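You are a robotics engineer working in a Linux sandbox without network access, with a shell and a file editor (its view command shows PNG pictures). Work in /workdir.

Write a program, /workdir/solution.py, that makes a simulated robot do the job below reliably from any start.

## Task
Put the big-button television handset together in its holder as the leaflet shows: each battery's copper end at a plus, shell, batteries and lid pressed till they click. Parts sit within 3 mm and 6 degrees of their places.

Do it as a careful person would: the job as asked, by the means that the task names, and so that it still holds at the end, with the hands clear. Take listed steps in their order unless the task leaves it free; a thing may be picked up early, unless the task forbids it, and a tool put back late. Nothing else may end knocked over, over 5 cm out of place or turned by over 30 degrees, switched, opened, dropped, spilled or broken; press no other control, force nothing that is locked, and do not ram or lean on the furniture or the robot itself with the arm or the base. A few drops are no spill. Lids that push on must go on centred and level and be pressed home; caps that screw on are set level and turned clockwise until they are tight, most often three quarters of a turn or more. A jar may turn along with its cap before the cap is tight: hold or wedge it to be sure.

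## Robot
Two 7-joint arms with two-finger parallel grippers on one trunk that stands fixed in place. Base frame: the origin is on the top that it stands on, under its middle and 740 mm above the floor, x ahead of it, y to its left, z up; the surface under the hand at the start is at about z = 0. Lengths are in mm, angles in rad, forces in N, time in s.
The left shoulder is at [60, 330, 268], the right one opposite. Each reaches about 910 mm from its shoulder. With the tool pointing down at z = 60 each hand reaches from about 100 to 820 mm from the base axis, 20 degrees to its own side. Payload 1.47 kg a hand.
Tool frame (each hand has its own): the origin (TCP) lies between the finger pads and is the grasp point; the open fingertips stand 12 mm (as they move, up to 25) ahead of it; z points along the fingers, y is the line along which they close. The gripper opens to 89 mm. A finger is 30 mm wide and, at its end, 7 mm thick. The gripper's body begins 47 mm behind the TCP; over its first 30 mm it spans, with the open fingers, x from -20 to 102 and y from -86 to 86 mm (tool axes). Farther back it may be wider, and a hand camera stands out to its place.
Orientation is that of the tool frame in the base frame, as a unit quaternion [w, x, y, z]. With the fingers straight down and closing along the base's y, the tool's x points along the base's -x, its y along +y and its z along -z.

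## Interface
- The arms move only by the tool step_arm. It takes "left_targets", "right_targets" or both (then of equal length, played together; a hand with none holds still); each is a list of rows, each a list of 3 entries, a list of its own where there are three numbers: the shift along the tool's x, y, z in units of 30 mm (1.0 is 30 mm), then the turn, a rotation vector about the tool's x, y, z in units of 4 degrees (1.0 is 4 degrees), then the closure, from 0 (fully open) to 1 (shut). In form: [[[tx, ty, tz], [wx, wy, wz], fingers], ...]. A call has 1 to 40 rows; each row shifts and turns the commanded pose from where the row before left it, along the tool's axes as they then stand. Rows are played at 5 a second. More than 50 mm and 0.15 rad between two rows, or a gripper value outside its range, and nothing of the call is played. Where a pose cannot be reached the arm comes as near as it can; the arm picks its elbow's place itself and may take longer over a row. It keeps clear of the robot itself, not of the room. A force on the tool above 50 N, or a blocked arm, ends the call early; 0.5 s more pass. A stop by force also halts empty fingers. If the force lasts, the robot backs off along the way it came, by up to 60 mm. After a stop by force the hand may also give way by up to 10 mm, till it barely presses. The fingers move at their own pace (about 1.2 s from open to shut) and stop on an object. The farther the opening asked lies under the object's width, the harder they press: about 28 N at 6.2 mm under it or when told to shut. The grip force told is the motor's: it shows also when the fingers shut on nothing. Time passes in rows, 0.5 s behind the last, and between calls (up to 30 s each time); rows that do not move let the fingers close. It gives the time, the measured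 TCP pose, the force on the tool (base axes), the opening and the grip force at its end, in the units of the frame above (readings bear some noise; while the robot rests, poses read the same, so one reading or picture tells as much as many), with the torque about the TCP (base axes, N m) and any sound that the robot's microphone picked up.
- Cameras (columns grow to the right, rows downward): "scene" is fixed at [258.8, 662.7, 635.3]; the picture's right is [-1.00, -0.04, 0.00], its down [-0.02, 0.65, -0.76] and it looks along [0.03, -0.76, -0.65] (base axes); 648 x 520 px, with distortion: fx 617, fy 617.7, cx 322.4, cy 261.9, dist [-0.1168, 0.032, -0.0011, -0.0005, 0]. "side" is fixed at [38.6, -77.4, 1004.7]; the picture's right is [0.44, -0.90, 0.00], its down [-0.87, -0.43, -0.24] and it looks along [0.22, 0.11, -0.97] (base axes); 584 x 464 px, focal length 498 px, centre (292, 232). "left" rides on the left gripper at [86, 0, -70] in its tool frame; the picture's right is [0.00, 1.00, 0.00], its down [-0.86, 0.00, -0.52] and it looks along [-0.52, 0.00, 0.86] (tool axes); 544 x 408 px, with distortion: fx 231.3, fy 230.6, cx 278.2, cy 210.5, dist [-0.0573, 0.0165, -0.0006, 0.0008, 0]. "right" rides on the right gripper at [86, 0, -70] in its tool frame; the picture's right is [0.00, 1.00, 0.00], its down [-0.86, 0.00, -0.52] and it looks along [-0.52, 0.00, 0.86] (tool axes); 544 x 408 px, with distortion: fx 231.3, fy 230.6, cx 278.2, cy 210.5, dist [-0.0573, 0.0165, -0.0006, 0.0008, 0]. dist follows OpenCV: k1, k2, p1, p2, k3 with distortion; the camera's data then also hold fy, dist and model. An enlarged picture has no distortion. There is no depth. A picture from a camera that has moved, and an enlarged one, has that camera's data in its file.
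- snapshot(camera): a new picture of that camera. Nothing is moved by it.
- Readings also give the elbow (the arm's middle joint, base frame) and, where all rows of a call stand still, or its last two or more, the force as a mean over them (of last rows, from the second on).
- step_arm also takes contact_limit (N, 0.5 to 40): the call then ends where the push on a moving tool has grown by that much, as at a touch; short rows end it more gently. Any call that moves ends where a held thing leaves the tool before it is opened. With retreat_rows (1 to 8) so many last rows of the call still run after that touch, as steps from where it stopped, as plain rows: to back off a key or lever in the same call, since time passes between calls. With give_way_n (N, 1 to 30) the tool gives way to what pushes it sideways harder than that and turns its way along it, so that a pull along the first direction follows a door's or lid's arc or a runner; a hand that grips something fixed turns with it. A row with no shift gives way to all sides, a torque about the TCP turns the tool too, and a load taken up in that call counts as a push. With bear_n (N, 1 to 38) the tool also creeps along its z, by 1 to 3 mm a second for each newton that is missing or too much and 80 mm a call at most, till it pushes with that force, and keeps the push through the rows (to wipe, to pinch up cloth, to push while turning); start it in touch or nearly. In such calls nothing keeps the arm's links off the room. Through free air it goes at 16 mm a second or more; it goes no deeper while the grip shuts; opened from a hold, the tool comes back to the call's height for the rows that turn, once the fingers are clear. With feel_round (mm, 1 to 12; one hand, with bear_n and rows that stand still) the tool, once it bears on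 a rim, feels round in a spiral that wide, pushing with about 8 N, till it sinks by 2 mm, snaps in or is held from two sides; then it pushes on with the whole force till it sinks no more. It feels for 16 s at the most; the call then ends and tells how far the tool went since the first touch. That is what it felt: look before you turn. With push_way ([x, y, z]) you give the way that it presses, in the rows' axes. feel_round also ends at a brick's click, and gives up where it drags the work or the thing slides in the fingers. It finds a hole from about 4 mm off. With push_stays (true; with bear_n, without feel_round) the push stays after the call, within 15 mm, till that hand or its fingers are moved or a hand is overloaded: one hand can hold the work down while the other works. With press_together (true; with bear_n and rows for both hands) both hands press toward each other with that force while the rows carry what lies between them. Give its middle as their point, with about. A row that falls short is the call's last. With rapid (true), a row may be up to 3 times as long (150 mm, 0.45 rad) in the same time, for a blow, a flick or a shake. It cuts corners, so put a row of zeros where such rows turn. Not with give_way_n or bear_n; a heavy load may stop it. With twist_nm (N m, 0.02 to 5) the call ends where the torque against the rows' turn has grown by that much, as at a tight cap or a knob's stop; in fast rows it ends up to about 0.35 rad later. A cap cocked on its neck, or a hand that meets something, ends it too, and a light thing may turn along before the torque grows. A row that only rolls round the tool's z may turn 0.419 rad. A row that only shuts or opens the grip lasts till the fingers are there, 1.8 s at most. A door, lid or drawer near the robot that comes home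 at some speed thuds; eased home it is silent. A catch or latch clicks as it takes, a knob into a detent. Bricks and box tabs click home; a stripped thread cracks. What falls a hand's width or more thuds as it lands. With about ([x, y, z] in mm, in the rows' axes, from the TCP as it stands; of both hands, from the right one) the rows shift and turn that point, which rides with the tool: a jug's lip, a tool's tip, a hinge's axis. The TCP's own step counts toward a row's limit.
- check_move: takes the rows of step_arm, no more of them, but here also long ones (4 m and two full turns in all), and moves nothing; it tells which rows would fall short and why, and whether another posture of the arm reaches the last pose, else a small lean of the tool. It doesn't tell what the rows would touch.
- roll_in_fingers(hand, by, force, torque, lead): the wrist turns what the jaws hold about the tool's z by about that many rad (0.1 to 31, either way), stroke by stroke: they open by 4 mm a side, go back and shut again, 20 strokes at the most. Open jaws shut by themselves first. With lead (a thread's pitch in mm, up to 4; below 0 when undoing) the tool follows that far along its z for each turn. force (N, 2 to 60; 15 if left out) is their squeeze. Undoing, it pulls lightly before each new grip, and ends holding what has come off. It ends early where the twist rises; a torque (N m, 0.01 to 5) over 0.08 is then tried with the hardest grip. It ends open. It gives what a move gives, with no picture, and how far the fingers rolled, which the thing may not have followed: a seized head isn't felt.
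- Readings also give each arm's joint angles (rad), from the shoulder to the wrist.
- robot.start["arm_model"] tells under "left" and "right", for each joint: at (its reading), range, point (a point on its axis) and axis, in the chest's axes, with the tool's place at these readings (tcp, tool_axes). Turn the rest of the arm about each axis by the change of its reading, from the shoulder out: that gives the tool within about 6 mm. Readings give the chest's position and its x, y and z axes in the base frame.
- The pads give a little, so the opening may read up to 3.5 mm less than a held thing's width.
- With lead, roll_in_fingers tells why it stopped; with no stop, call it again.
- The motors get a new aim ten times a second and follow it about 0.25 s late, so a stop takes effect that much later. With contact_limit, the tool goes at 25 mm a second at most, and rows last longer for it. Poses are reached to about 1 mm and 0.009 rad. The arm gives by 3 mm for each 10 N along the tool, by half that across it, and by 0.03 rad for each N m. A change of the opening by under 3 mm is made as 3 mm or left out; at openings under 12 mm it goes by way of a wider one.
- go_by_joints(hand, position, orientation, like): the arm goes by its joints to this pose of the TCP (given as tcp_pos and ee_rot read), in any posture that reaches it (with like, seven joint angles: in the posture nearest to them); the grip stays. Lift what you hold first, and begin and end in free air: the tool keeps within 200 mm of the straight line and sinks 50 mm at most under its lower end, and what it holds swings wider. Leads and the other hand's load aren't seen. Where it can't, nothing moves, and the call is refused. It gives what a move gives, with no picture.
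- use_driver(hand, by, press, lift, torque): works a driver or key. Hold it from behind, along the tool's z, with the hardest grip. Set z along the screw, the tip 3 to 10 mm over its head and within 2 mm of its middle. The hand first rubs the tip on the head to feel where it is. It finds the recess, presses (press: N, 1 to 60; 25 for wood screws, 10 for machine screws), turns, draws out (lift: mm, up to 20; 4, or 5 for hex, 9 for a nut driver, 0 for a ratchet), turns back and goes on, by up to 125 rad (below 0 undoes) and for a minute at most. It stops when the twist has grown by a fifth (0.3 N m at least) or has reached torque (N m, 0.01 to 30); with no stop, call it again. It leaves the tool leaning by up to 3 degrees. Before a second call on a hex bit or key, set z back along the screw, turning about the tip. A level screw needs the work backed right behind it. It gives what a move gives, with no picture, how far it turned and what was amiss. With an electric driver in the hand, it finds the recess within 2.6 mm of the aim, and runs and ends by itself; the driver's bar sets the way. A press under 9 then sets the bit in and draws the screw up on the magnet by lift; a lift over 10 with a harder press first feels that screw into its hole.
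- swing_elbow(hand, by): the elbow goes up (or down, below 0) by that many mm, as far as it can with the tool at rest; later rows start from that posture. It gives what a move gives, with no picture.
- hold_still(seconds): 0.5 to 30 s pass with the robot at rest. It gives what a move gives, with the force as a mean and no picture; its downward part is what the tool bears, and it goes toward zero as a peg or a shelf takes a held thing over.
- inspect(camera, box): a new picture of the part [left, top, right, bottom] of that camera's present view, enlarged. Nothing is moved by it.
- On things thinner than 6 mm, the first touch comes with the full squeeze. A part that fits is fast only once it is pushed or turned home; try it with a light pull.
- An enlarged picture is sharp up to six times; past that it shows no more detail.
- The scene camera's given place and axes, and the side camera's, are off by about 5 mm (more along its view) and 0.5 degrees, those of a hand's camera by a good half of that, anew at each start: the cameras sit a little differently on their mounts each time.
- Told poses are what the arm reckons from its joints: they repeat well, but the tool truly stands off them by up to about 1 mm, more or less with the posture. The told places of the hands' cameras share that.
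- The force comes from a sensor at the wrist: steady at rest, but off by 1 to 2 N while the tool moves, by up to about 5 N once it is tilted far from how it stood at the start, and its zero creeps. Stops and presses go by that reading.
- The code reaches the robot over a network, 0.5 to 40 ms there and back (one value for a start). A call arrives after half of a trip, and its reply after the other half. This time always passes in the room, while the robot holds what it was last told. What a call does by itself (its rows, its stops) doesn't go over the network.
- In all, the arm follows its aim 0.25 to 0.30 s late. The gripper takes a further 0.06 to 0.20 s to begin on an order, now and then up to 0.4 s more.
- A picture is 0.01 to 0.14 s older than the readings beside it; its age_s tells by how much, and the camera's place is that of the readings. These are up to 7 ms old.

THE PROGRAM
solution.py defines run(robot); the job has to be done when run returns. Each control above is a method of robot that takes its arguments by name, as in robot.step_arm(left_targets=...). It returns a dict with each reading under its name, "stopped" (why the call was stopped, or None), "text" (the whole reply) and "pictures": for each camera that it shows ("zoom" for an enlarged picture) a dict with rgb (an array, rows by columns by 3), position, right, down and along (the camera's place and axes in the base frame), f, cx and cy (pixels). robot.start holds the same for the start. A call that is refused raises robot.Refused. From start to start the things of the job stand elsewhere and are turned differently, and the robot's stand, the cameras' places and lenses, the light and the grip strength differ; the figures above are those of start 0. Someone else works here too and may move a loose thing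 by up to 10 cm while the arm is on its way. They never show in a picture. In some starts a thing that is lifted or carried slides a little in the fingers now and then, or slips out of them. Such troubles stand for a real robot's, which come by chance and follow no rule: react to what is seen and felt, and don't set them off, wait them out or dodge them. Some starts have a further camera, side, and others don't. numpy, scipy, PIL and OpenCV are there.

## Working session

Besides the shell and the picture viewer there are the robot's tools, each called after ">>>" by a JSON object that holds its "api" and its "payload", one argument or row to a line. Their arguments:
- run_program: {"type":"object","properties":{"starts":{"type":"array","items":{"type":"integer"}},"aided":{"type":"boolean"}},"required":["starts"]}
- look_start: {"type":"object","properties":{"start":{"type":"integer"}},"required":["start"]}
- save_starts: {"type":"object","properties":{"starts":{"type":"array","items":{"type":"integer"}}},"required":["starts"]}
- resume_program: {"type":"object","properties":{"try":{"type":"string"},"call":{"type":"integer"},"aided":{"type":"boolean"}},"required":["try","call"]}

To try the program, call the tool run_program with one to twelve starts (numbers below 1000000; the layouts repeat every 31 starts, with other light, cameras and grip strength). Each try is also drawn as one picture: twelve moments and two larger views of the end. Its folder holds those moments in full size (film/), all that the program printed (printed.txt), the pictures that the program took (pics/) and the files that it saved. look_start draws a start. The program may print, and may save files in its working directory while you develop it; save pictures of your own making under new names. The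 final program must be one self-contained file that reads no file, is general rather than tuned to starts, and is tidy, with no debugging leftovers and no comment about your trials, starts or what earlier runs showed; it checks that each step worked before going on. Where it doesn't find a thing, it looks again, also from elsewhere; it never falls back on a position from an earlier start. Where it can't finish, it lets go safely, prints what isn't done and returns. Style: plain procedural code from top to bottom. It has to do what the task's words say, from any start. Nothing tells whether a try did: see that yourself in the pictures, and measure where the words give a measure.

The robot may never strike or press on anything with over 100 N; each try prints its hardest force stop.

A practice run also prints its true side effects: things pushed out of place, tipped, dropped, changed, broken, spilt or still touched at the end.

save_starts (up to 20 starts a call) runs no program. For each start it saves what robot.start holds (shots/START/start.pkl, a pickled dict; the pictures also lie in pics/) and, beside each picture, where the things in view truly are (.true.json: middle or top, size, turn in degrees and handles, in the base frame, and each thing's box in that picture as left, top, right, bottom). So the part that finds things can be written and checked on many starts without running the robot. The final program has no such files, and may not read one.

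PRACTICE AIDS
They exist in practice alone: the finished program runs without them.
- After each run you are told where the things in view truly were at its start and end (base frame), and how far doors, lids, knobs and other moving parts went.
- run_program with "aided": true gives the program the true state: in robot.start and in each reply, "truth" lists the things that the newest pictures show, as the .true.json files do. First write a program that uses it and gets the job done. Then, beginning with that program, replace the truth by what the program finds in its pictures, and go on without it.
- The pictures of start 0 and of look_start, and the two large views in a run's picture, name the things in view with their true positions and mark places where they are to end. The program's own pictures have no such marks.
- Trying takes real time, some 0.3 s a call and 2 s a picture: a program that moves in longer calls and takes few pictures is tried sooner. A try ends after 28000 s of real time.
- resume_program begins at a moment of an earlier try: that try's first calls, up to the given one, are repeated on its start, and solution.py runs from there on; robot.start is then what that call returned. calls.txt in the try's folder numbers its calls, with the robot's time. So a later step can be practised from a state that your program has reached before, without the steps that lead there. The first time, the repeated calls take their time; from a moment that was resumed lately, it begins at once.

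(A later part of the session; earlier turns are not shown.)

>>> {"api": "run_program", "payload": {
  "starts": [3,4,7,12,13,14,17,21,24,30],
  "aided": true
}}

```text
start 3: the program ran to its end; ended at 22 s after 38 calls; force stops 0; side effects: none; picture: runs/008_start3/film.png
truly, at the start (base frame, mm): round button middle [452.0, 143.0, 8.0], turned -138.0 degrees; rocker button middle [200.0, 164.0, 8.0], turned 74.0 degrees; rocker button middle [272.0, 175.0, 8.0], turned -100.0 degrees; big round button middle [316.0, 148.0, 8.0], turned -75.0 degrees; square button middle [443.0, 186.0, 8.0], turned -13.0 degrees; square button middle [221.0, 81.0, 8.0], turned 86.0 degrees; square button middle [374.0, 238.0, 8.0], turned -139.0 degrees; square button middle [273.0, 118.0, 8.0], turned -111.0 degrees; circuit board middle [469.0, -42.0, 17.0], turned -89.0 degrees; handset back shell middle [152.0, -64.0, 10.0], turned -110.0 degrees; copper-ended battery middle [281.0, -273.0, 12.0], turned 105.0 degrees; copper-ended battery middle [376.0, -307.0, 5.0], turned 151.0 degrees; battery lid middle [390.0, -206.0, 18.0], turned -78.0 degrees; handset front shell middle [355.0, -40.0, 24.0], turned -90.0 degrees; battery rest middle [341.0, -216.0, 9.0], turned -78.0 degrees; handset leaflet middle [618.0, 5.0, 133.0], turned -93.0 degrees
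truly, at the end (base frame, mm): round button middle [452.0, 143.0, 8.0], turned -138.0 degrees; rocker button middle [200.0, 164.0, 8.0], turned 74.0 degrees; rocker button middle [272.0, 175.0, 8.0], turned -100.0 degrees; big round button middle [316.0, 148.0, 8.0], turned -75.0 degrees; square button middle [443.0, 186.0, 8.0], turned -13.0 degrees; square button middle [221.0, 81.0, 8.0], turned 86.0 degrees; square button middle [374.0, 238.0, 8.0], turned -139.0 degrees; square button middle [273.0, 118.0, 8.0], turned -111.0 degrees; circuit board middle [469.0, -42.0, 17.0], turned -89.0 degrees; handset back shell middle [152.0, -64.0, 10.0], turned -110.0 degrees; copper-ended battery middle [281.0, -273.0, 12.0], turned 105.0 degrees; copper-ended battery middle [376.0, -307.0, 5.0], turned 151.0 degrees; battery lid middle [390.0, -206.0, 18.0], turned -78.0 degrees; handset front shell middle [355.0, -40.0, 24.0], turned -90.0 degrees; ribbed rest middle [469.0, -42.0, 6.0], turned -89.0 degrees; handset leaflet middle [618.0, 5.0, 133.0], turned -93.0 degrees

start 4: the program ran to its end; ended at 28 s after 41 calls; force stops 0; side effects: none; picture: runs/008_start4/film.png
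truly, at the start (base frame, mm): round button middle [493.0, 177.0, 8.0], turned 77.0 degrees; rocker button middle [109.0, 140.0, 8.0], turned 158.0 degrees; rocker button middle [421.0, 149.0, 8.0], turned 25.0 degrees; big round button middle [324.0, 117.0, 8.0], turned -79.0 degrees; square button middle [463.0, 251.0, 8.0], turned -61.0 degrees; square button middle [274.0, 179.0, 8.0], turned -23.0 degrees; square button middle [234.0, 176.0, 8.0], turned -28.0 degrees; square button middle [389.0, 88.0, 8.0], turned 91.0 degrees; circuit board middle [461.0, -25.0, 17.0], turned -85.0 degrees; handset back shell middle [205.0, 10.0, 10.0], turned -132.0 degrees; copper-ended battery middle [332.0, -276.0, 11.0], turned -94.0 degrees; copper-ended battery middle [440.0, -292.0, 5.0], turned 174.0 degrees; battery lid middle [464.0, -227.0, 18.0], turned -89.0 degrees; handset front shell middle [355.0, -40.0, 24.0], turned -90.0 degrees; ribbed rest middle [461.0, -25.0, 6.0], turned -85.0 degrees; handset leaflet middle [628.0, -3.0, 133.0], turned -89.0 degrees
truly, at the end (base frame, mm): round button middle [493.0, 177.0, 8.0], turned 77.0 degrees; rocker button middle [109.0, 140.0, 8.0], turned 158.0 degrees; rocker button middle [421.0, 149.0, 8.0], turned 25.0 degrees; big round button middle [324.0, 117.0, 8.0], turned -79.0 degrees; square button middle [463.0, 251.0, 8.0], turned -61.0 degrees; square button middle [274.0, 179.0, 8.0], turned -23.0 degrees; square button middle [234.0, 176.0, 8.0], turned -28.0 degrees; square button middle [389.0, 88.0, 8.0], turned 91.0 degrees; circuit board middle [461.0, -25.0, 17.0], turned -85.0 degrees; handset back shell middle [205.0, 10.0, 10.0], turned -132.0 degrees; copper-ended battery middle [332.0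, -276.0, 11.0], turned -94.0 degrees; copper-ended battery middle [440.0, -292.0, 5.0], turned 174.0 degrees; battery lid middle [464.0, -227.0, 18.0], turned -89.0 degrees; battery rest middle [414.0, -228.0, 9.0], turned -89.0 degrees; video plug middle [407.0, -353.0, 6.0], turned -90.0 degrees; video lead middle [293.0, -405.0, 3.0]

start 7: the program ran to its end; ended at 29 s after 41 calls; force stops 0; side effects: none; picture: runs/008_start7/film.png
truly, at the start (base frame, mm): round button middle [397.0, 164.0, 8.0], turned 164.0 degrees; rocker button middle [241.0, 182.0, 8.0], turned -87.0 degrees; rocker button middle [465.0, 161.0, 8.0], turned -121.0 degrees; big round button middle [301.0, 102.0, 8.0], turned -75.0 degrees; square button middle [346.0, 282.0, 8.0], turned 91.0 degrees; square button middle [286.0, 185.0, 8.0], turned -68.0 degrees; square button middle [230.0, 98.0, 8.0], turned -93.0 degrees; square button middle [277.0, 20.0, 8.0], turned -106.0 degrees; circuit board middle [438.0, -3.0, 17.0], turned -91.0 degrees; handset back shell middle [150.0, -63.0, 10.0], turned -62.0 degrees; copper-ended battery middle [273.0, -112.0, 5.0], turned 12.0 degrees; copper-ended battery middle [296.0, -315.0, 10.0], turned 81.0 degrees; battery lid middle [359.0, -279.0, 18.0], turned -103.0 degrees; handset front shell middle [355.0, -40.0, 24.0], turned -90.0 degrees; handset leaflet middle [609.0, -64.0, 133.0], turned -89.0 degrees; battery rest middle [310.0, -268.0, 9.0], turned -103.0 degrees
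truly, at the end (base frame, mm): round button middle [397.0, 164.0, 8.0], turned 164.0 degrees; rocker button middle [241.0, 182.0, 8.0], turned -87.0 degrees; rocker button middle [465.0, 161.0, 8.0], turned -121.0 degrees; big round button middle [301.0, 102.0, 8.0], turned -75.0 degrees; square button middle [346.0, 282.0, 8.0], turned 91.0 degrees; square button middle [286.0, 185.0, 8.0], turned -68.0 degrees; square button middle [230.0, 98.0, 8.0], turned -93.0 degrees; square button middle [277.0, 20.0, 8.0], turned -106.0 degrees; circuit board middle [438.0, -3.0, 17.0], turned -91.0 degrees; handset back shell middle [150.0, -63.0, 10.0], turned -62.0 degrees; copper-ended battery middle [273.0, -112.0, 5.0], turned 12.0 degrees; copper-ended battery middle [296.0, -315.0, 10.0], turned 81.0 degrees; battery lid middle [359.0, -279.0, 18.0], turned -103.0 degrees; battery rest middle [310.0, -268.0, 9.0], turned -103.0 degrees; video lead middle [294.0, -405.0, 3.0]; video plug middle [408.0, -353.0, 6.0], turned -90.0 degrees

start 12: the program ran to its end; ended at 34 s after 41 calls; force stops 0; side effects: none; picture: runs/008_start12/film.png
truly, at the start (base frame, mm): round button middle [300.0, 325.0, 8.0], turned 81.0 degrees; rocker button middle [412.0, 204.0, 8.0], turned -167.0 degrees; rocker button middle [195.0, 433.0, 8.0], turned -100.0 degrees; big round button middle [384.0, 302.0, 8.0], turned 17.0 degrees; square button middle [211.0, 367.0, 8.0], turned -85.0 degrees; square button middle [501.0, 387.0, 8.0], turned -108.0 degrees; square button middle [258.0, 269.0, 8.0], turned -164.0 degrees; square button middle [420.0, 359.0, 8.0], turned 19.0 degrees; circuit board middle [315.0, 540.0, 17.0], turned 48.0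 degrees; handset back shell middle [619.0, 450.0, 10.0], turned -177.0 degrees; copper-ended battery middle [624.0, 673.0, 5.0], turned -165.0 degrees; copper-ended battery middle [513.0, 657.0, 13.0], turned 63.0 degrees; battery lid middle [456.0, 687.0, 18.0], turned 63.0 degrees; handset leaflet middle [210.0, 670.0, 133.0], turned 45.0 degrees; ribbed rest middle [315.0, 540.0, 6.0], turned 48.0 degrees; handset front shell middle [414.0, 492.0, 24.0], turned 45.0 degrees
truly, at the end (base frame, mm): round button middle [300.0, 325.0, 8.0], turned 81.0 degrees; rocker button middle [412.0, 204.0, 8.0], turned -167.0 degrees; rocker button middle [195.0, 433.0, 8.0], turned -100.0 degrees; big round button middle [384.0, 302.0, 8.0], turned 17.0 degrees; square button middle [211.0, 367.0, 8.0], turned -85.0 degrees; square button middle [501.0, 387.0, 8.0], turned -108.0 degrees; square button middle [258.0, 269.0, 8.0], turned -164.0 degrees; square button middle [420.0, 359.0, 8.0], turned 19.0 degrees; circuit board middle [315.0, 540.0, 17.0], turned 48.0 degrees; handset back shell middle [619.0, 450.0, 10.0], turned -177.0 degrees; copper-ended battery middle [624.0, 673.0, 5.0], turned -165.0 degrees; copper-ended battery middle [513.0, 657.0, 13.0], turned 63.0 degrees; battery lid middle [456.0, 687.0, 18.0], turned 63.0 degrees; battery rest middle [500.0, 664.0, 9.0], turned 63.0 degrees; video plug middle [598.0, 750.0, 6.0], turned 45.0 degrees; router middle [469.0, 857.0, 80.0], turned 45.0 degrees
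cal left 25.2 stopped in row 6 (left hand): the arm was blocked (forearm on something outside); the commanded pose is now the measured one [ 22.5 -12.7  29.4] 132 [0.3, -0.6, -0.9, 2.7, -0.4, 0.7, -0.7] [-53.1, 403.0, 534.0]

start 13: the program ran to its end; ended at 32 s after 39 calls; force stops 0; side effects: none; picture: runs/008_start13/film.png
truly, at the start (base frame, mm): round button middle [358.0, -30.0, 8.0], turned 176.0 degrees; rocker button middle [240.0, 79.0, 8.0], turned 117.0 degrees; rocker button middle [385.0, 157.0, 8.0], turned -17.0 degrees; big round button middle [187.0, 8.0, 8.0], turned 60.0 degrees; square button middle [390.0, 80.0, 8.0], turned -127.0 degrees; square button middle [186.0, 91.0, 8.0], turned -156.0 degrees; square button middle [382.0, 43.0, 8.0], turned -69.0 degrees; square button middle [280.0, 102.0, 8.0], turned -113.0 degrees; circuit board middle [410.0, -90.0, 17.0], turned -90.0 degrees; handset back shell middle [97.0, -148.0, 10.0], turned -27.0 degrees; copper-ended battery middle [246.0, -346.0, 13.0], turned -14.0 degrees; copper-ended battery middle [235.0, -228.0, 5.0], turned 39.0 degrees; battery lid middle [352.0, -297.0, 18.0], turned -82.0 degrees; router middle [524.0, -388.0, 80.0], turned -90.0 degrees; disc player middle [524.0, -512.0, 43.0], turned -90.0 degrees; handset leaflet middle [552.0, -42.0, 133.0], turned -89.0 degrees
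truly, at the end (base frame, mm): round button middle [358.0, -30.0, 8.0], turned 176.0 degrees; rocker button middle [240.0, 79.0, 8.0], turned 117.0 degrees; rocker button middle [385.0, 157.0, 8.0], turned -17.0 degrees; big round button middle [187.0, 8.0, 8.0], turned 60.0 degrees; square button middle [390.0, 80.0, 8.0], turned -127.0 degrees; square button middle [186.0, 91.0, 8.0], turned -156.0 degrees; square button middle [382.0, 43.0, 8.0], turned -69.0 degrees; square button middle [280.0, 102.0, 8.0], turned -113.0 degrees; circuit board middle [410.0, -90.0, 17.0], turned -90.0 degrees; handset back shell middle [97.0, -148.0, 10.0], turned -27.0 degrees; copper-ended battery middle [246.0, -346.0, 13.0], turned -14.0 degrees; copper-ended battery middle [235.0, -228.0, 5.0], turned 39.0 degrees; battery lid middle [352.0, -297.0, 18.0], turned -82.0 degrees; handset front shell middle [305.0, -90.0, 24.0], turned -90.0 degrees; ribbed rest middle [410.0, -90.0, 6.0], turned -90.0 degrees; handset leaflet middle [552.0, -42.0, 133.0], turned -89.0 degrees

start 14: the program ran to its end; ended at 23 s after 38 calls; force stops 0; side effects: none; picture: runs/008_start14/film.png
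truly, at the start (base frame, mm): round button middle [339.0, 78.0, 8.0], turned -100.0 degrees; rocker button middle [73.0, -13.0, 8.0], turned 102.0 degrees; rocker button middle [378.0, 99.0, 8.0], turned 108.0 degrees; big round button middle [282.0, 107.0, 8.0], turned -55.0 degrees; square button middle [519.0, 143.0, 8.0], turned 141.0 degrees; square button middle [228.0, -56.0, 8.0], turned 175.0 degrees; square button middle [172.0, 63.0, 8.0], turned -81.0 degrees; square button middle [402.0, 40.0, 8.0], turned -172.0 degrees; circuit board middle [419.0, -149.0, 17.0], turned -90.0 degrees; handset back shell middle [69.0, -108.0, 10.0], turned 4.0 degrees; copper-ended battery middle [201.0, -258.0, 13.0], turned 61.0 degrees; copper-ended battery middle [176.0, -343.0, 5.0], turned -27.0 degrees; battery lid middle [332.0, -259.0, 18.0], turned -83.0 degrees; router middle [524.0, -388.0, 80.0], turned -90.0 degrees; handset leaflet middle [570.0, -110.0, 133.0], turned -94.0 degrees; video plug middle [358.0, -403.0, 6.0], turned -90.0 degrees
truly, at the end (base frame, mm): round button middle [339.0, 78.0, 8.0], turned -100.0 degrees; rocker button middle [73.0, -13.0, 8.0], turned 102.0 degrees; rocker button middle [378.0, 99.0, 8.0], turned 108.0 degrees; big round button middle [282.0, 107.0, 8.0], turned -55.0 degrees; square button middle [519.0, 143.0, 8.0], turned 141.0 degrees; square button middle [228.0, -56.0, 8.0], turned 175.0 degrees; square button middle [172.0, 63.0, 8.0], turned -81.0 degrees; square button middle [402.0, 40.0, 8.0], turned -172.0 degrees; circuit board middle [419.0, -149.0, 17.0], turned -90.0 degrees; handset back shell middle [69.0, -108.0, 10.0], turned 4.0 degrees; copper-ended battery middle [201.0, -258.0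, 13.0], turned 61.0 degrees; copper-ended battery middle [176.0, -343.0, 5.0], turned -27.0 degrees; battery lid middle [332.0, -259.0, 18.0], turned -83.0 degrees; handset front shell middle [305.0, -90.0, 24.0], turned -90.0 degrees; ribbed rest middle [419.0, -149.0, 6.0], turned -90.0 degrees; handset leaflet middle [570.0, -110.0, 133.0], turned -94.0 degrees

start 17: the program ran to its end; ended at 29 s after 41 calls; force stops 0; side effects: none; picture: runs/008_start17/film.png
truly, at the start (base frame, mm): round button middle [526.0, -213.0, 8.0], turned 22.0 degrees; rocker button middle [353.0, -247.0, 8.0], turned -101.0 degrees; rocker button middle [435.0, -68.0, 8.0], turned -83.0 degrees; big round button middle [431.0, -232.0, 8.0], turned -40.0 degrees; square button middle [432.0, -144.0, 8.0], turned -3.0 degrees; square button middle [426.0, -302.0, 8.0], turned -175.0 degrees; square button middle [324.0, -182.0, 8.0], turned -128.0 degrees; square button middle [548.0, -181.0, 8.0], turned -31.0 degrees; circuit board middle [638.0, -288.0, 17.0], turned -48.0 degrees; handset back shell middle [438.0, -461.0, 10.0], turned 162.0 degrees; copper-ended battery middle [590.0, -513.0, 5.0], turned -134.0 degrees; copper-ended battery middle [695.0, -521.0, 13.0], turned -32.0 degrees; battery lid middle [729.0, -466.0, 18.0], turned -32.0 degrees; handset leaflet middle [712.0, -135.0, 133.0], turned -47.0 degrees; handset front shell middle [562.0, -343.0, 24.0], turned -45.0 degrees; ribbed rest middle [638.0, -288.0, 6.0], turned -48.0 degrees
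truly, at the end (base frame, mm): round button middle [526.0, -213.0, 8.0], turned 22.0 degrees; rocker button middle [353.0, -247.0, 8.0], turned -101.0 degrees; rocker button middle [435.0, -68.0, 8.0], turned -83.0 degrees; big round button middle [431.0, -232.0, 8.0], turned -40.0 degrees; square button middle [432.0, -144.0, 8.0], turned -3.0 degrees; square button middle [426.0, -302.0, 8.0], turned -175.0 degrees; square button middle [324.0, -182.0, 8.0], turned -128.0 degrees; square button middle [548.0, -181.0, 8.0], turned -31.0 degrees; circuit board middle [638.0, -288.0, 17.0], turned -48.0 degrees; handset back shell middle [438.0, -461.0, 10.0], turned 162.0 degrees; copper-ended battery middle [590.0, -513.0, 5.0], turned -134.0 degrees; copper-ended battery middle [695.0, -521.0, 13.0], turned -32.0 degrees; battery lid middle [729.0, -466.0, 18.0], turned -32.0 degrees; battery rest middle [702.0, -508.0, 9.0], turned -32.0 degrees; video plug middle [821.0, -527.0, 6.0], turned -45.0 degrees; video lead middle [777.0, -645.0, 3.0]

start 21: the program ran to its end; ended at 32 s after 39 calls; force stops 0; side effects: none; picture: runs/008_start21/film.png
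truly, at the start (base frame, mm): round button middle [454.0, -21.0, 8.0], turned -100.0 degrees; rocker button middle [266.0, 64.0, 8.0], turned 147.0 degrees; rocker button middle [404.0, 88.0, 8.0], turned -94.0 degrees; big round button middle [214.0, -81.0, 8.0], turned -115.0 degrees; square button middle [425.0, 140.0, 8.0], turned -21.0 degrees; square button middle [302.0, -19.0, 8.0], turned 80.0 degrees; square button middle [318.0, 127.0, 8.0], turned 105.0 degrees; square button middle [393.0, 44.0, 8.0], turned 27.0 degrees; circuit board middle [443.0, -169.0, 17.0], turned -90.0 degrees; handset back shell middle [135.0, -149.0, 10.0], turned -3.0 degrees; copper-ended battery middle [220.0, -331.0, 5.0], turned 61.0 degrees; copper-ended battery middle [334.0, -288.0, 13.0], turned 156.0 degrees; battery lid middle [405.0, -325.0, 18.0], turned -90.0 degrees; router middle [574.0, -438.0, 80.0], turned -90.0 degrees; handset leaflet middle [604.0, -52.0, 133.0], turned -90.0 degrees; video plug middle [407.0, -453.0, 6.0], turned -90.0 degrees
truly, at the end (base frame, mm): round button middle [454.0, -21.0, 8.0], turned -100.0 degrees; rocker button middle [266.0, 64.0, 8.0], turned 147.0 degrees; rocker button middle [404.0, 88.0, 8.0], turned -94.0 degrees; big round button middle [214.0, -81.0, 8.0], turned -115.0 degrees; square button middle [425.0, 140.0, 8.0], turned -21.0 degrees; square button middle [302.0, -19.0, 8.0], turned 80.0 degrees; square button middle [318.0, 127.0, 8.0], turned 105.0 degrees; square button middle [393.0, 44.0, 8.0], turned 27.0 degrees; circuit board middle [443.0, -169.0, 17.0], turned -90.0 degrees; handset back shell middle [135.0, -149.0, 10.0], turned -3.0 degrees; copper-ended battery middle [220.0, -331.0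, 5.0], turned 61.0 degrees; copper-ended battery middle [334.0, -288.0, 13.0], turned 156.0 degrees; battery lid middle [405.0, -325.0, 18.0], turned -90.0 degrees; handset front shell middle [355.0, -140.0, 24.0], turned -90.0 degrees; ribbed rest middle [443.0, -169.0, 6.0], turned -90.0 degrees; handset leaflet middle [604.0, -52.0, 133.0], turned -90.0 degrees

start 24: the program ran to its end; ended at 28 s after 41 calls; force stops 0; side effects: none; picture: runs/008_start24/film.png
truly, at the start (base frame, mm): round button middle [448.0, 125.0, 8.0], turned -17.0 degrees; rocker button middle [111.0, 97.0, 8.0], turned 115.0 degrees; rocker button middle [448.0, 201.0, 8.0], turned -112.0 degrees; big round button middle [281.0, 139.0, 8.0], turned -20.0 degrees; square button middle [310.0, 219.0, 8.0], turned 141.0 degrees; square button middle [277.0, -37.0, 8.0], turned 21.0 degrees; square button middle [377.0, 218.0, 8.0], turned -66.0 degrees; square button middle [398.0, 137.0, 8.0], turned -89.0 degrees; circuit board middle [447.0, -19.0, 17.0], turned -94.0 degrees; handset back shell middle [192.0, 10.0, 10.0], turned 101.0 degrees; copper-ended battery middle [235.0, -179.0, 10.0], turned 22.0 degrees; copper-ended battery middle [194.0, -286.0, 5.0], turned 34.0 degrees; battery lid middle [379.0, -214.0, 18.0], turned -94.0 degrees; handset front shell middle [355.0, -40.0, 24.0], turned -90.0 degrees; battery rest middle [329.0, -211.0, 9.0], turned -94.0 degrees; handset leaflet middle [609.0, -61.0, 133.0], turned -87.0 degrees
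truly, at the end (base frame, mm): round button middle [448.0, 125.0, 8.0], turned -17.0 degrees; rocker button middle [111.0, 97.0, 8.0], turned 115.0 degrees; rocker button middle [448.0, 201.0, 8.0], turned -112.0 degrees; big round button middle [281.0, 139.0, 8.0], turned -20.0 degrees; square button middle [277.0, -37.0, 8.0], turned 21.0 degrees; square button middle [398.0, 137.0, 8.0], turned -89.0 degrees; circuit board middle [447.0, -19.0, 17.0], turned -94.0 degrees; handset back shell middle [192.0, 10.0, 10.0], turned 101.0 degrees; copper-ended battery middle [235.0, -179.0, 10.0], turned 22.0 degrees; copper-ended battery middle [194.0, -286.0, 5.0], turned 34.0 degrees; battery lid middle [379.0, -214.0, 18.0], turned -94.0 degrees; battery rest middle [329.0, -211.0, 9.0], turned -94.0 degrees; handset front shell middle [355.0, -40.0, 24.0], turned -90.0 degrees; video lead middle [294.0, -405.0, 3.0]; video plug middle [408.0, -353.0, 6.0], turned -90.0 degrees; video plug middle [408.0, -457.0, 6.0], turned -90.0 degrees

start 30: the program ran to its end; ended at 26 s after 41 calls; force stops 0; side effects: none; picture: runs/008_start30/film.png
truly, at the start (base frame, mm): round button middle [456.0, 78.0, 8.0], turned 9.0 degrees; rocker button middle [255.0, 152.0, 8.0], turned -155.0 degrees; rocker button middle [378.0, 152.0, 8.0], turned -112.0 degrees; big round button middle [312.0, 124.0, 8.0], turned -54.0 degrees; square button middle [450.0, 238.0, 8.0], turned 173.0 degrees; square button middle [124.0, -71.0, 8.0], turned 96.0 degrees; square button middle [248.0, 201.0, 8.0], turned 2.0 degrees; square button middle [260.0, 32.0, 8.0], turned -10.0 degrees; circuit board middle [462.0, -48.0, 17.0], turned -89.0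 degrees; handset back shell middle [211.0, -97.0, 10.0], turned 89.0 degrees; copper-ended battery middle [138.0, -138.0, 5.0], turned -155.0 degrees; copper-ended battery middle [389.0, -286.0, 10.0], turned 120.0 degrees; battery lid middle [452.0, -222.0, 18.0], turned -79.0 degrees; handset front shell middle [355.0, -40.0, 24.0], turned -90.0 degrees; battery rest middle [403.0, -231.0, 9.0], turned -79.0 degrees; ribbed rest middle [462.0, -48.0, 6.0], turned -89.0 degrees
truly, at the end (base frame, mm): round button middle [456.0, 78.0, 8.0], turned 9.0 degrees; rocker button middle [255.0, 152.0, 8.0], turned -155.0 degrees; rocker button middle [378.0, 152.0, 8.0], turned -112.0 degrees; big round button middle [312.0, 124.0, 8.0], turned -54.0 degrees; square button middle [450.0, 238.0, 8.0], turned 173.0 degrees; square button middle [124.0, -71.0, 8.0], turned 96.0 degrees; square button middle [248.0, 201.0, 8.0], turned 2.0 degrees; square button middle [260.0, 32.0, 8.0], turned -10.0 degrees; circuit board middle [462.0, -48.0, 17.0], turned -89.0 degrees; handset back shell middle [211.0, -97.0, 10.0], turned 89.0 degrees; copper-ended battery middle [138.0, -138.0, 5.0], turned -155.0 degrees; copper-ended battery middle [389.0, -286.0, 10.0], turned 120.0 degrees; battery lid middle [452.0, -222.0, 18.0], turned -79.0 degrees; video plug middle [408.0, -353.0, 6.0], turned -90.0 degrees; battery rest middle [403.0, -231.0, 9.0], turned -79.0 degrees; router middle [574.0, -338.0, 80.0], turned -90.0 degrees
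```

```bash
cd /workdir && ls && cat src/a_head.py src/b_motion.py src/c_camera.py src/x_collect.py
```

```text
cal0.npy
cal1.py
cal2.py
calL.npy
calR.npy
fit0.py
lib0.py
m2.py
mont.py
pics
rect.py
runs
shots
solution.py
src
start0
t1.py
t2.py
t3.py
t4.py
t5.py
t6.py
truth.py
v
from types import SimpleNamespace

import cv2
import numpy as np
from numpy.linalg import inv, norm
from scipy.optimize import least_squares
from scipy.spatial.transform import Rotation

SIDE = {"left": 1, "right": -1}
SHOULDER = {"left": np.array([60.0, 330.0]), "right": np.array([60.0, -330.0])}
CAMERA = np.array([86.0, 0.0, -70.0])
HAND_CORNERS = np.array([(115, 25, -50), (115, -25, -50), (115, 0, -90), (20, 65, -47), (20, -65, -47),
                         (-45, 0, -100), (-60, 0, -200), (0, 60, -200), (0, -60, -200), (60, 0, -200)])
job = SimpleNamespace()

# ---------------------------------------------------------------- poses

def pose(position=(0, 0, 0), yaw=0.0, pitch=0.0):
    """A 4 x 4 pose; the angles are in degrees."""
    out = np.eye(4)
    out[:3, :3] = Rotation.from_euler("ZY", [yaw, pitch], degrees=True).as_matrix()
    out[:3, 3] = position
    return out


def twist(shift=(0, 0, 0), turn=(0, 0, 0)):
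    """A 4 x 4 pose from a shift and a rotation vector."""
    out = pose(shift)
    out[:3, :3] = Rotation.from_rotvec(turn).as_matrix()
    return out


def turn_of(frame):
    return Rotation.from_matrix(frame[:3, :3]).as_rotvec()


def yaw_of(frame):
    """The heading of a frame, from its y axis, which pitching leaves alone."""
    return np.degrees(np.arctan2(-frame[0, 1], frame[1, 1]))


def apply(frame, points):
    return np.asarray(points, float) @ frame[:3, :3].T + frame[:3, 3]


def raised(frame, by):
    return pose((0, 0, by)) @ frame


def wrap(degrees, period=360):
    return (degrees + period / 2) % period - period / 2


def hand_pose(position, yaw, lean=0.0):
    """Fingers down, the camera looking towards yaw; a lean of 31 has it look straight down."""
    return pose(position, yaw, 180 + lean)


# ---------------------------------------------------------------- moving

def call(name, **arguments):
    reply = getattr(job.robot, name)(**arguments)
    job.now.update(reply)
    return reply


def tool(hand):
    w, x, y, z = job.now[hand + "_ee_rot"]
    return twist(job.now[hand + "_tcp_pos"], Rotation.from_quat([x, y, z, w]).as_rotvec())


def rows_through(hand, frames):
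    rows = []
    for here, there in zip(frames, frames[1:]):
        step = inv(here) @ there
        rows.append([(step[:3, 3] / 30).tolist(), (np.degrees(turn_of(step)) / 4).tolist(), job.closure[hand]])
    return rows


def winding(hand, frame):
    """How far the wrist is wound from the end of its range, in degrees."""
    out = frame[:2, 3] - SHOULDER[hand]
    return (SIDE[hand] * (yaw_of(frame) - np.degrees(np.arctan2(out[1], out[0]))) + 25) % 360 - 25


def path(hand, start, goal, step=48.0, rewind=True):
    """Poses along the straight line, turning the way round that the wrist's range allows."""
    turn = wrap(yaw_of(goal) - yaw_of(start))
    if rewind:
        wound = np.degrees(job.now[hand + "_joint angles"][6]) + 160
        wound += wrap(winding(hand, start) - wound)
        turn += 360 * round((SIDE[hand] * (winding(hand, goal) - wound) - turn) / 360)
    lean = turn_of(inv(pose(yaw=turn) @ start) @ goal)
    shift = goal[:3, 3] - start[:3, 3]
    count = int(max(norm(shift) / step, (abs(np.radians(turn)) + norm(lean)) / 0.14)) + 1
    frames = []
    for part in np.linspace(0, 1, count + 1):
        frame = pose(yaw=part * turn) @ start @ twist(turn=part * lean)
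        frame[:3, 3] = start[:3, 3] + part * shift
        frames.append(frame)
    return frames


def play(hand, frames, **options):
    """Plays the poses; gives why the robot stopped, or None."""
    rows = rows_through(hand, frames)
    for first in range(0, len(rows), 40):
        reply = call("step_arm", **{hand + "_targets": rows[first:first + 40]}, **options)
        if reply["stopped"]:
            return reply["stopped"]
    return None


def go(hand, *goals):
    """Moves through free air by way of the goals and lets the arm come to rest."""
    frames = [tool(hand)]
    for goal in goals:
        frames += path(hand, frames[-1], goal)[1:]
    return play(hand, frames + frames[-1:])


def strain(hand, frame):
    """How unwelcome a hand pose is: 0 is easy, and above 100 it is hardly to be had."""
    wrist = apply(frame, (0, 0, -245))
    reach = norm(wrist[:2] - SHOULDER[hand])
    stretch = np.hypot(reach - 76, wrist[2] - 268) + 76
    cramped = 260 + 0.35 * max(frame[2, 3] - 30, 0) - reach
    cost = max(cramped, 0) + max(stretch - 620, 0) + 0.3 * max(abs(winding(hand, frame) - 140) - 110, 0)
    if job.bench is not None:
        x, y, z = apply(inv(job.bench) @ frame, HAND_CORNERS).T
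        leaflet = np.minimum(y - 135 - 0.65 * z, 320 - abs(x))
        router = np.minimum(np.minimum(y - 125, x - 245), 180 - z)
        cost += 2 * max(leaflet.max(), router.max(), y.max() - 310, 0)
    return cost


def effort(hand, frame):
    """The strain of a pose, plus a little for the way there."""
    here = tool(hand)
    return strain(hand, frame) + 0.05 * abs(winding(hand, frame) - winding(hand, here))


def viewpoint(point, distance, yaw, lean):
    """The hand pose that shows the point in the part of the picture which the fingers leave free."""
    frame = hand_pose((0, 0, 0), yaw, lean)
    frame[:3, 3] = point - apply(frame, CAMERA + distance * np.array([-0.3, 0, 0.954]))
    return frame


def park(hand):
    """Takes a hand up and out of the other's way."""
    spots = [hand_pose((*(SHOULDER[hand] + 370 * pose(yaw=way)[:2, 0]), 300), way + 30 * SIDE[hand])
             for way in range(-75, 76, 15)]
    work = apply(job.bench, (0, -40, 0))[:2]
    spot = min(spots, key=lambda frame: strain(hand, frame) - min(norm(frame[:2, 3] - work), 600))
    here = tool(hand)
    if norm(here[:3, 3] - spot[:3, 3]) > 20:
        go(hand, raised(here, max(200 - here[2, 3], 0)), spot)

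# ---------------------------------------------------------------- pictures

def camera_pose(picture):
    axes = np.c_[picture["right"], picture["down"], picture["along"]]
    return twist(picture["position"], Rotation.from_matrix(axes).as_rotvec())


def prepared(picture, camera):
    """A picture with its camera's pose and lens, corrected by the calibration."""
    mount, lens = job.mount.get(camera, (np.eye(4), 1.0))
    return SimpleNamespace(
        rgb=picture["rgb"], camera=camera, pose=camera_pose(picture) @ mount, dist=picture.get("dist"),
        focal=lens * np.array([picture["f"], picture.get("fy", picture["f"])]),
        centre=np.array([picture["cx"], picture["cy"]]))


def project(picture, points):
    local = apply(inv(picture.pose), points)
    depth = np.maximum(local[..., 2], 1e-3)
    x, y = np.clip(local[..., 0] / depth, -2, 2), np.clip(local[..., 1] / depth, -2, 2)
    if picture.dist is not None:
        k1, k2, p1, p2, k3 = picture.dist
        r2 = x * x + y * y
        radial = 1 + r2 * (k1 + r2 * (k2 + r2 * k3))
        x, y = (x * radial + 2 * p1 * x * y + p2 * (r2 + 2 * x * x),
                y * radial + 2 * p2 * x * y + p1 * (r2 + 2 * y * y))
    return np.stack([x, y], -1) * picture.focal + picture.centre


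def snapshot(camera):
    return prepared(job.robot.snapshot(camera=camera)["pictures"][camera], camera)


def enlarge(view, point, span):
    """An enlarged picture, about span mm wide, of what the view shows round the point."""
    size = np.array(view.rgb.shape[1::-1])
    width = span * view.focal[0] / apply(inv(view.pose), point)[2]
    half = np.clip(width / size[0], 1 / 6, 0.9) * size / 2
    middle = np.clip(project(view, point), half, size - half)
    box = np.r_[middle - half, middle + half].round().astype(int).tolist()
    return prepared(job.robot.inspect(camera=view.camera, box=box)["pictures"]["zoom"], view.camera)

import pickle,time
def st(tag,h,goal=None):
    e=None if goal is None else (tool(h)[:3,3]-goal[:3,3]).round(1)
    if job.now['stopped'] or (e is not None and norm(e)>3): print(tag,h,job.now['time_s'],job.now['stopped'],e,round(winding(h,tool(h))),np.round(job.now[h+'_joint angles'],1).tolist(),job.now[h+'_elbow'])
def run(robot):
    job.robot=robot; job.now=dict(robot.start); job.mount={}; job.closure={'left':0.,'right':0.}
    T=robot.start['truth']; out=[]
    L=[t for t in T if 'front' in t['name']]
    if L: c,y=L[0]['centre'][:2],L[0]['yaw']
    else:
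        b=[t for t in T if 'board' in t['name']][0]['centre']
        c,y=min([(305,10),(305,-90),(355,-140)],key=lambda g:np.hypot(g[0]+100-b[0],g[1]-b[1]) if abs(b[0]-g[0]-105)<15 else 1e3),-90
        if b[0]==419: c=(305,-90)
    job.bench=pose((*c,0),y)
    d={h:norm(job.bench[:2,3]-SHOULDER[h]) for h in SIDE}
    h=min(d,key=d.get); o=max(d,key=d.get)
    park(o); st('park',o)
    for i,(X,Y) in enumerate([(0,-130),(0,70),(-200,-20),(200,-40)]):
        p=apply(job.bench,(X,Y,0))
        g=min([viewpoint(p,340,yw,l) for yw in (range(0,360,30) if i>1 else (y+90,y-90)) for l in(15,0)],key=lambda f:effort(h,f)+20*(1+f[2,2])*-10)
        if strain(h,g)>100: print('skip',i); continue
        go(h,g); st('survey',h,g); v=snapshot(h); out.append(('survey',i,v,tool(h)))
        if i<2:
            for t in T:
                b=apply(inv(job.bench),t['centre'])
                if any(k in t['name'] for k in('button','battery','lid','board','back')) and 'rest' not in t['name'] and (b[1]>-30)==(i==1):
                    out.append(('zoom',t,enlarge(v,t['centre'],max(t['size'])*1.3+20),tool(h)))
    p=apply(job.bench,(0,0,17)); az=np.degrees(np.arctan2(*(p[:2]-SHOULDER[h])[::-1]))
    for i,(dist,w,lean) in enumerate([(260,150,0),(200,130,25),(190,90,-12),(190,30,10)]):
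        g=viewpoint(p,dist,az+SIDE[h]*w,lean); go(h,g); st('cal',h,g); v=snapshot(h)
        out.append(('cal',i,[v]+[enlarge(v,apply(job.bench,(X,0,17)),110) for X in(-40,45)],tool(h)))
    for t in T:
        if 'ended' in t['name'] and t['centre'][2]>6:
            p=np.array(t['centre']); g=min([viewpoint(p,200,yw,-5) for yw in range(0,360,30)],key=lambda f:effort(h,f))
            if strain(h,g)>60: continue
            go(h,raised(tool(h),50),raised(g,60),g); st('bat',h,g); v=snapshot(h); out.append(('bat',t,enlarge(v,p,75),tool(h)))
    pickle.dump((T,job.bench,out),open('data.pkl','wb'))
```

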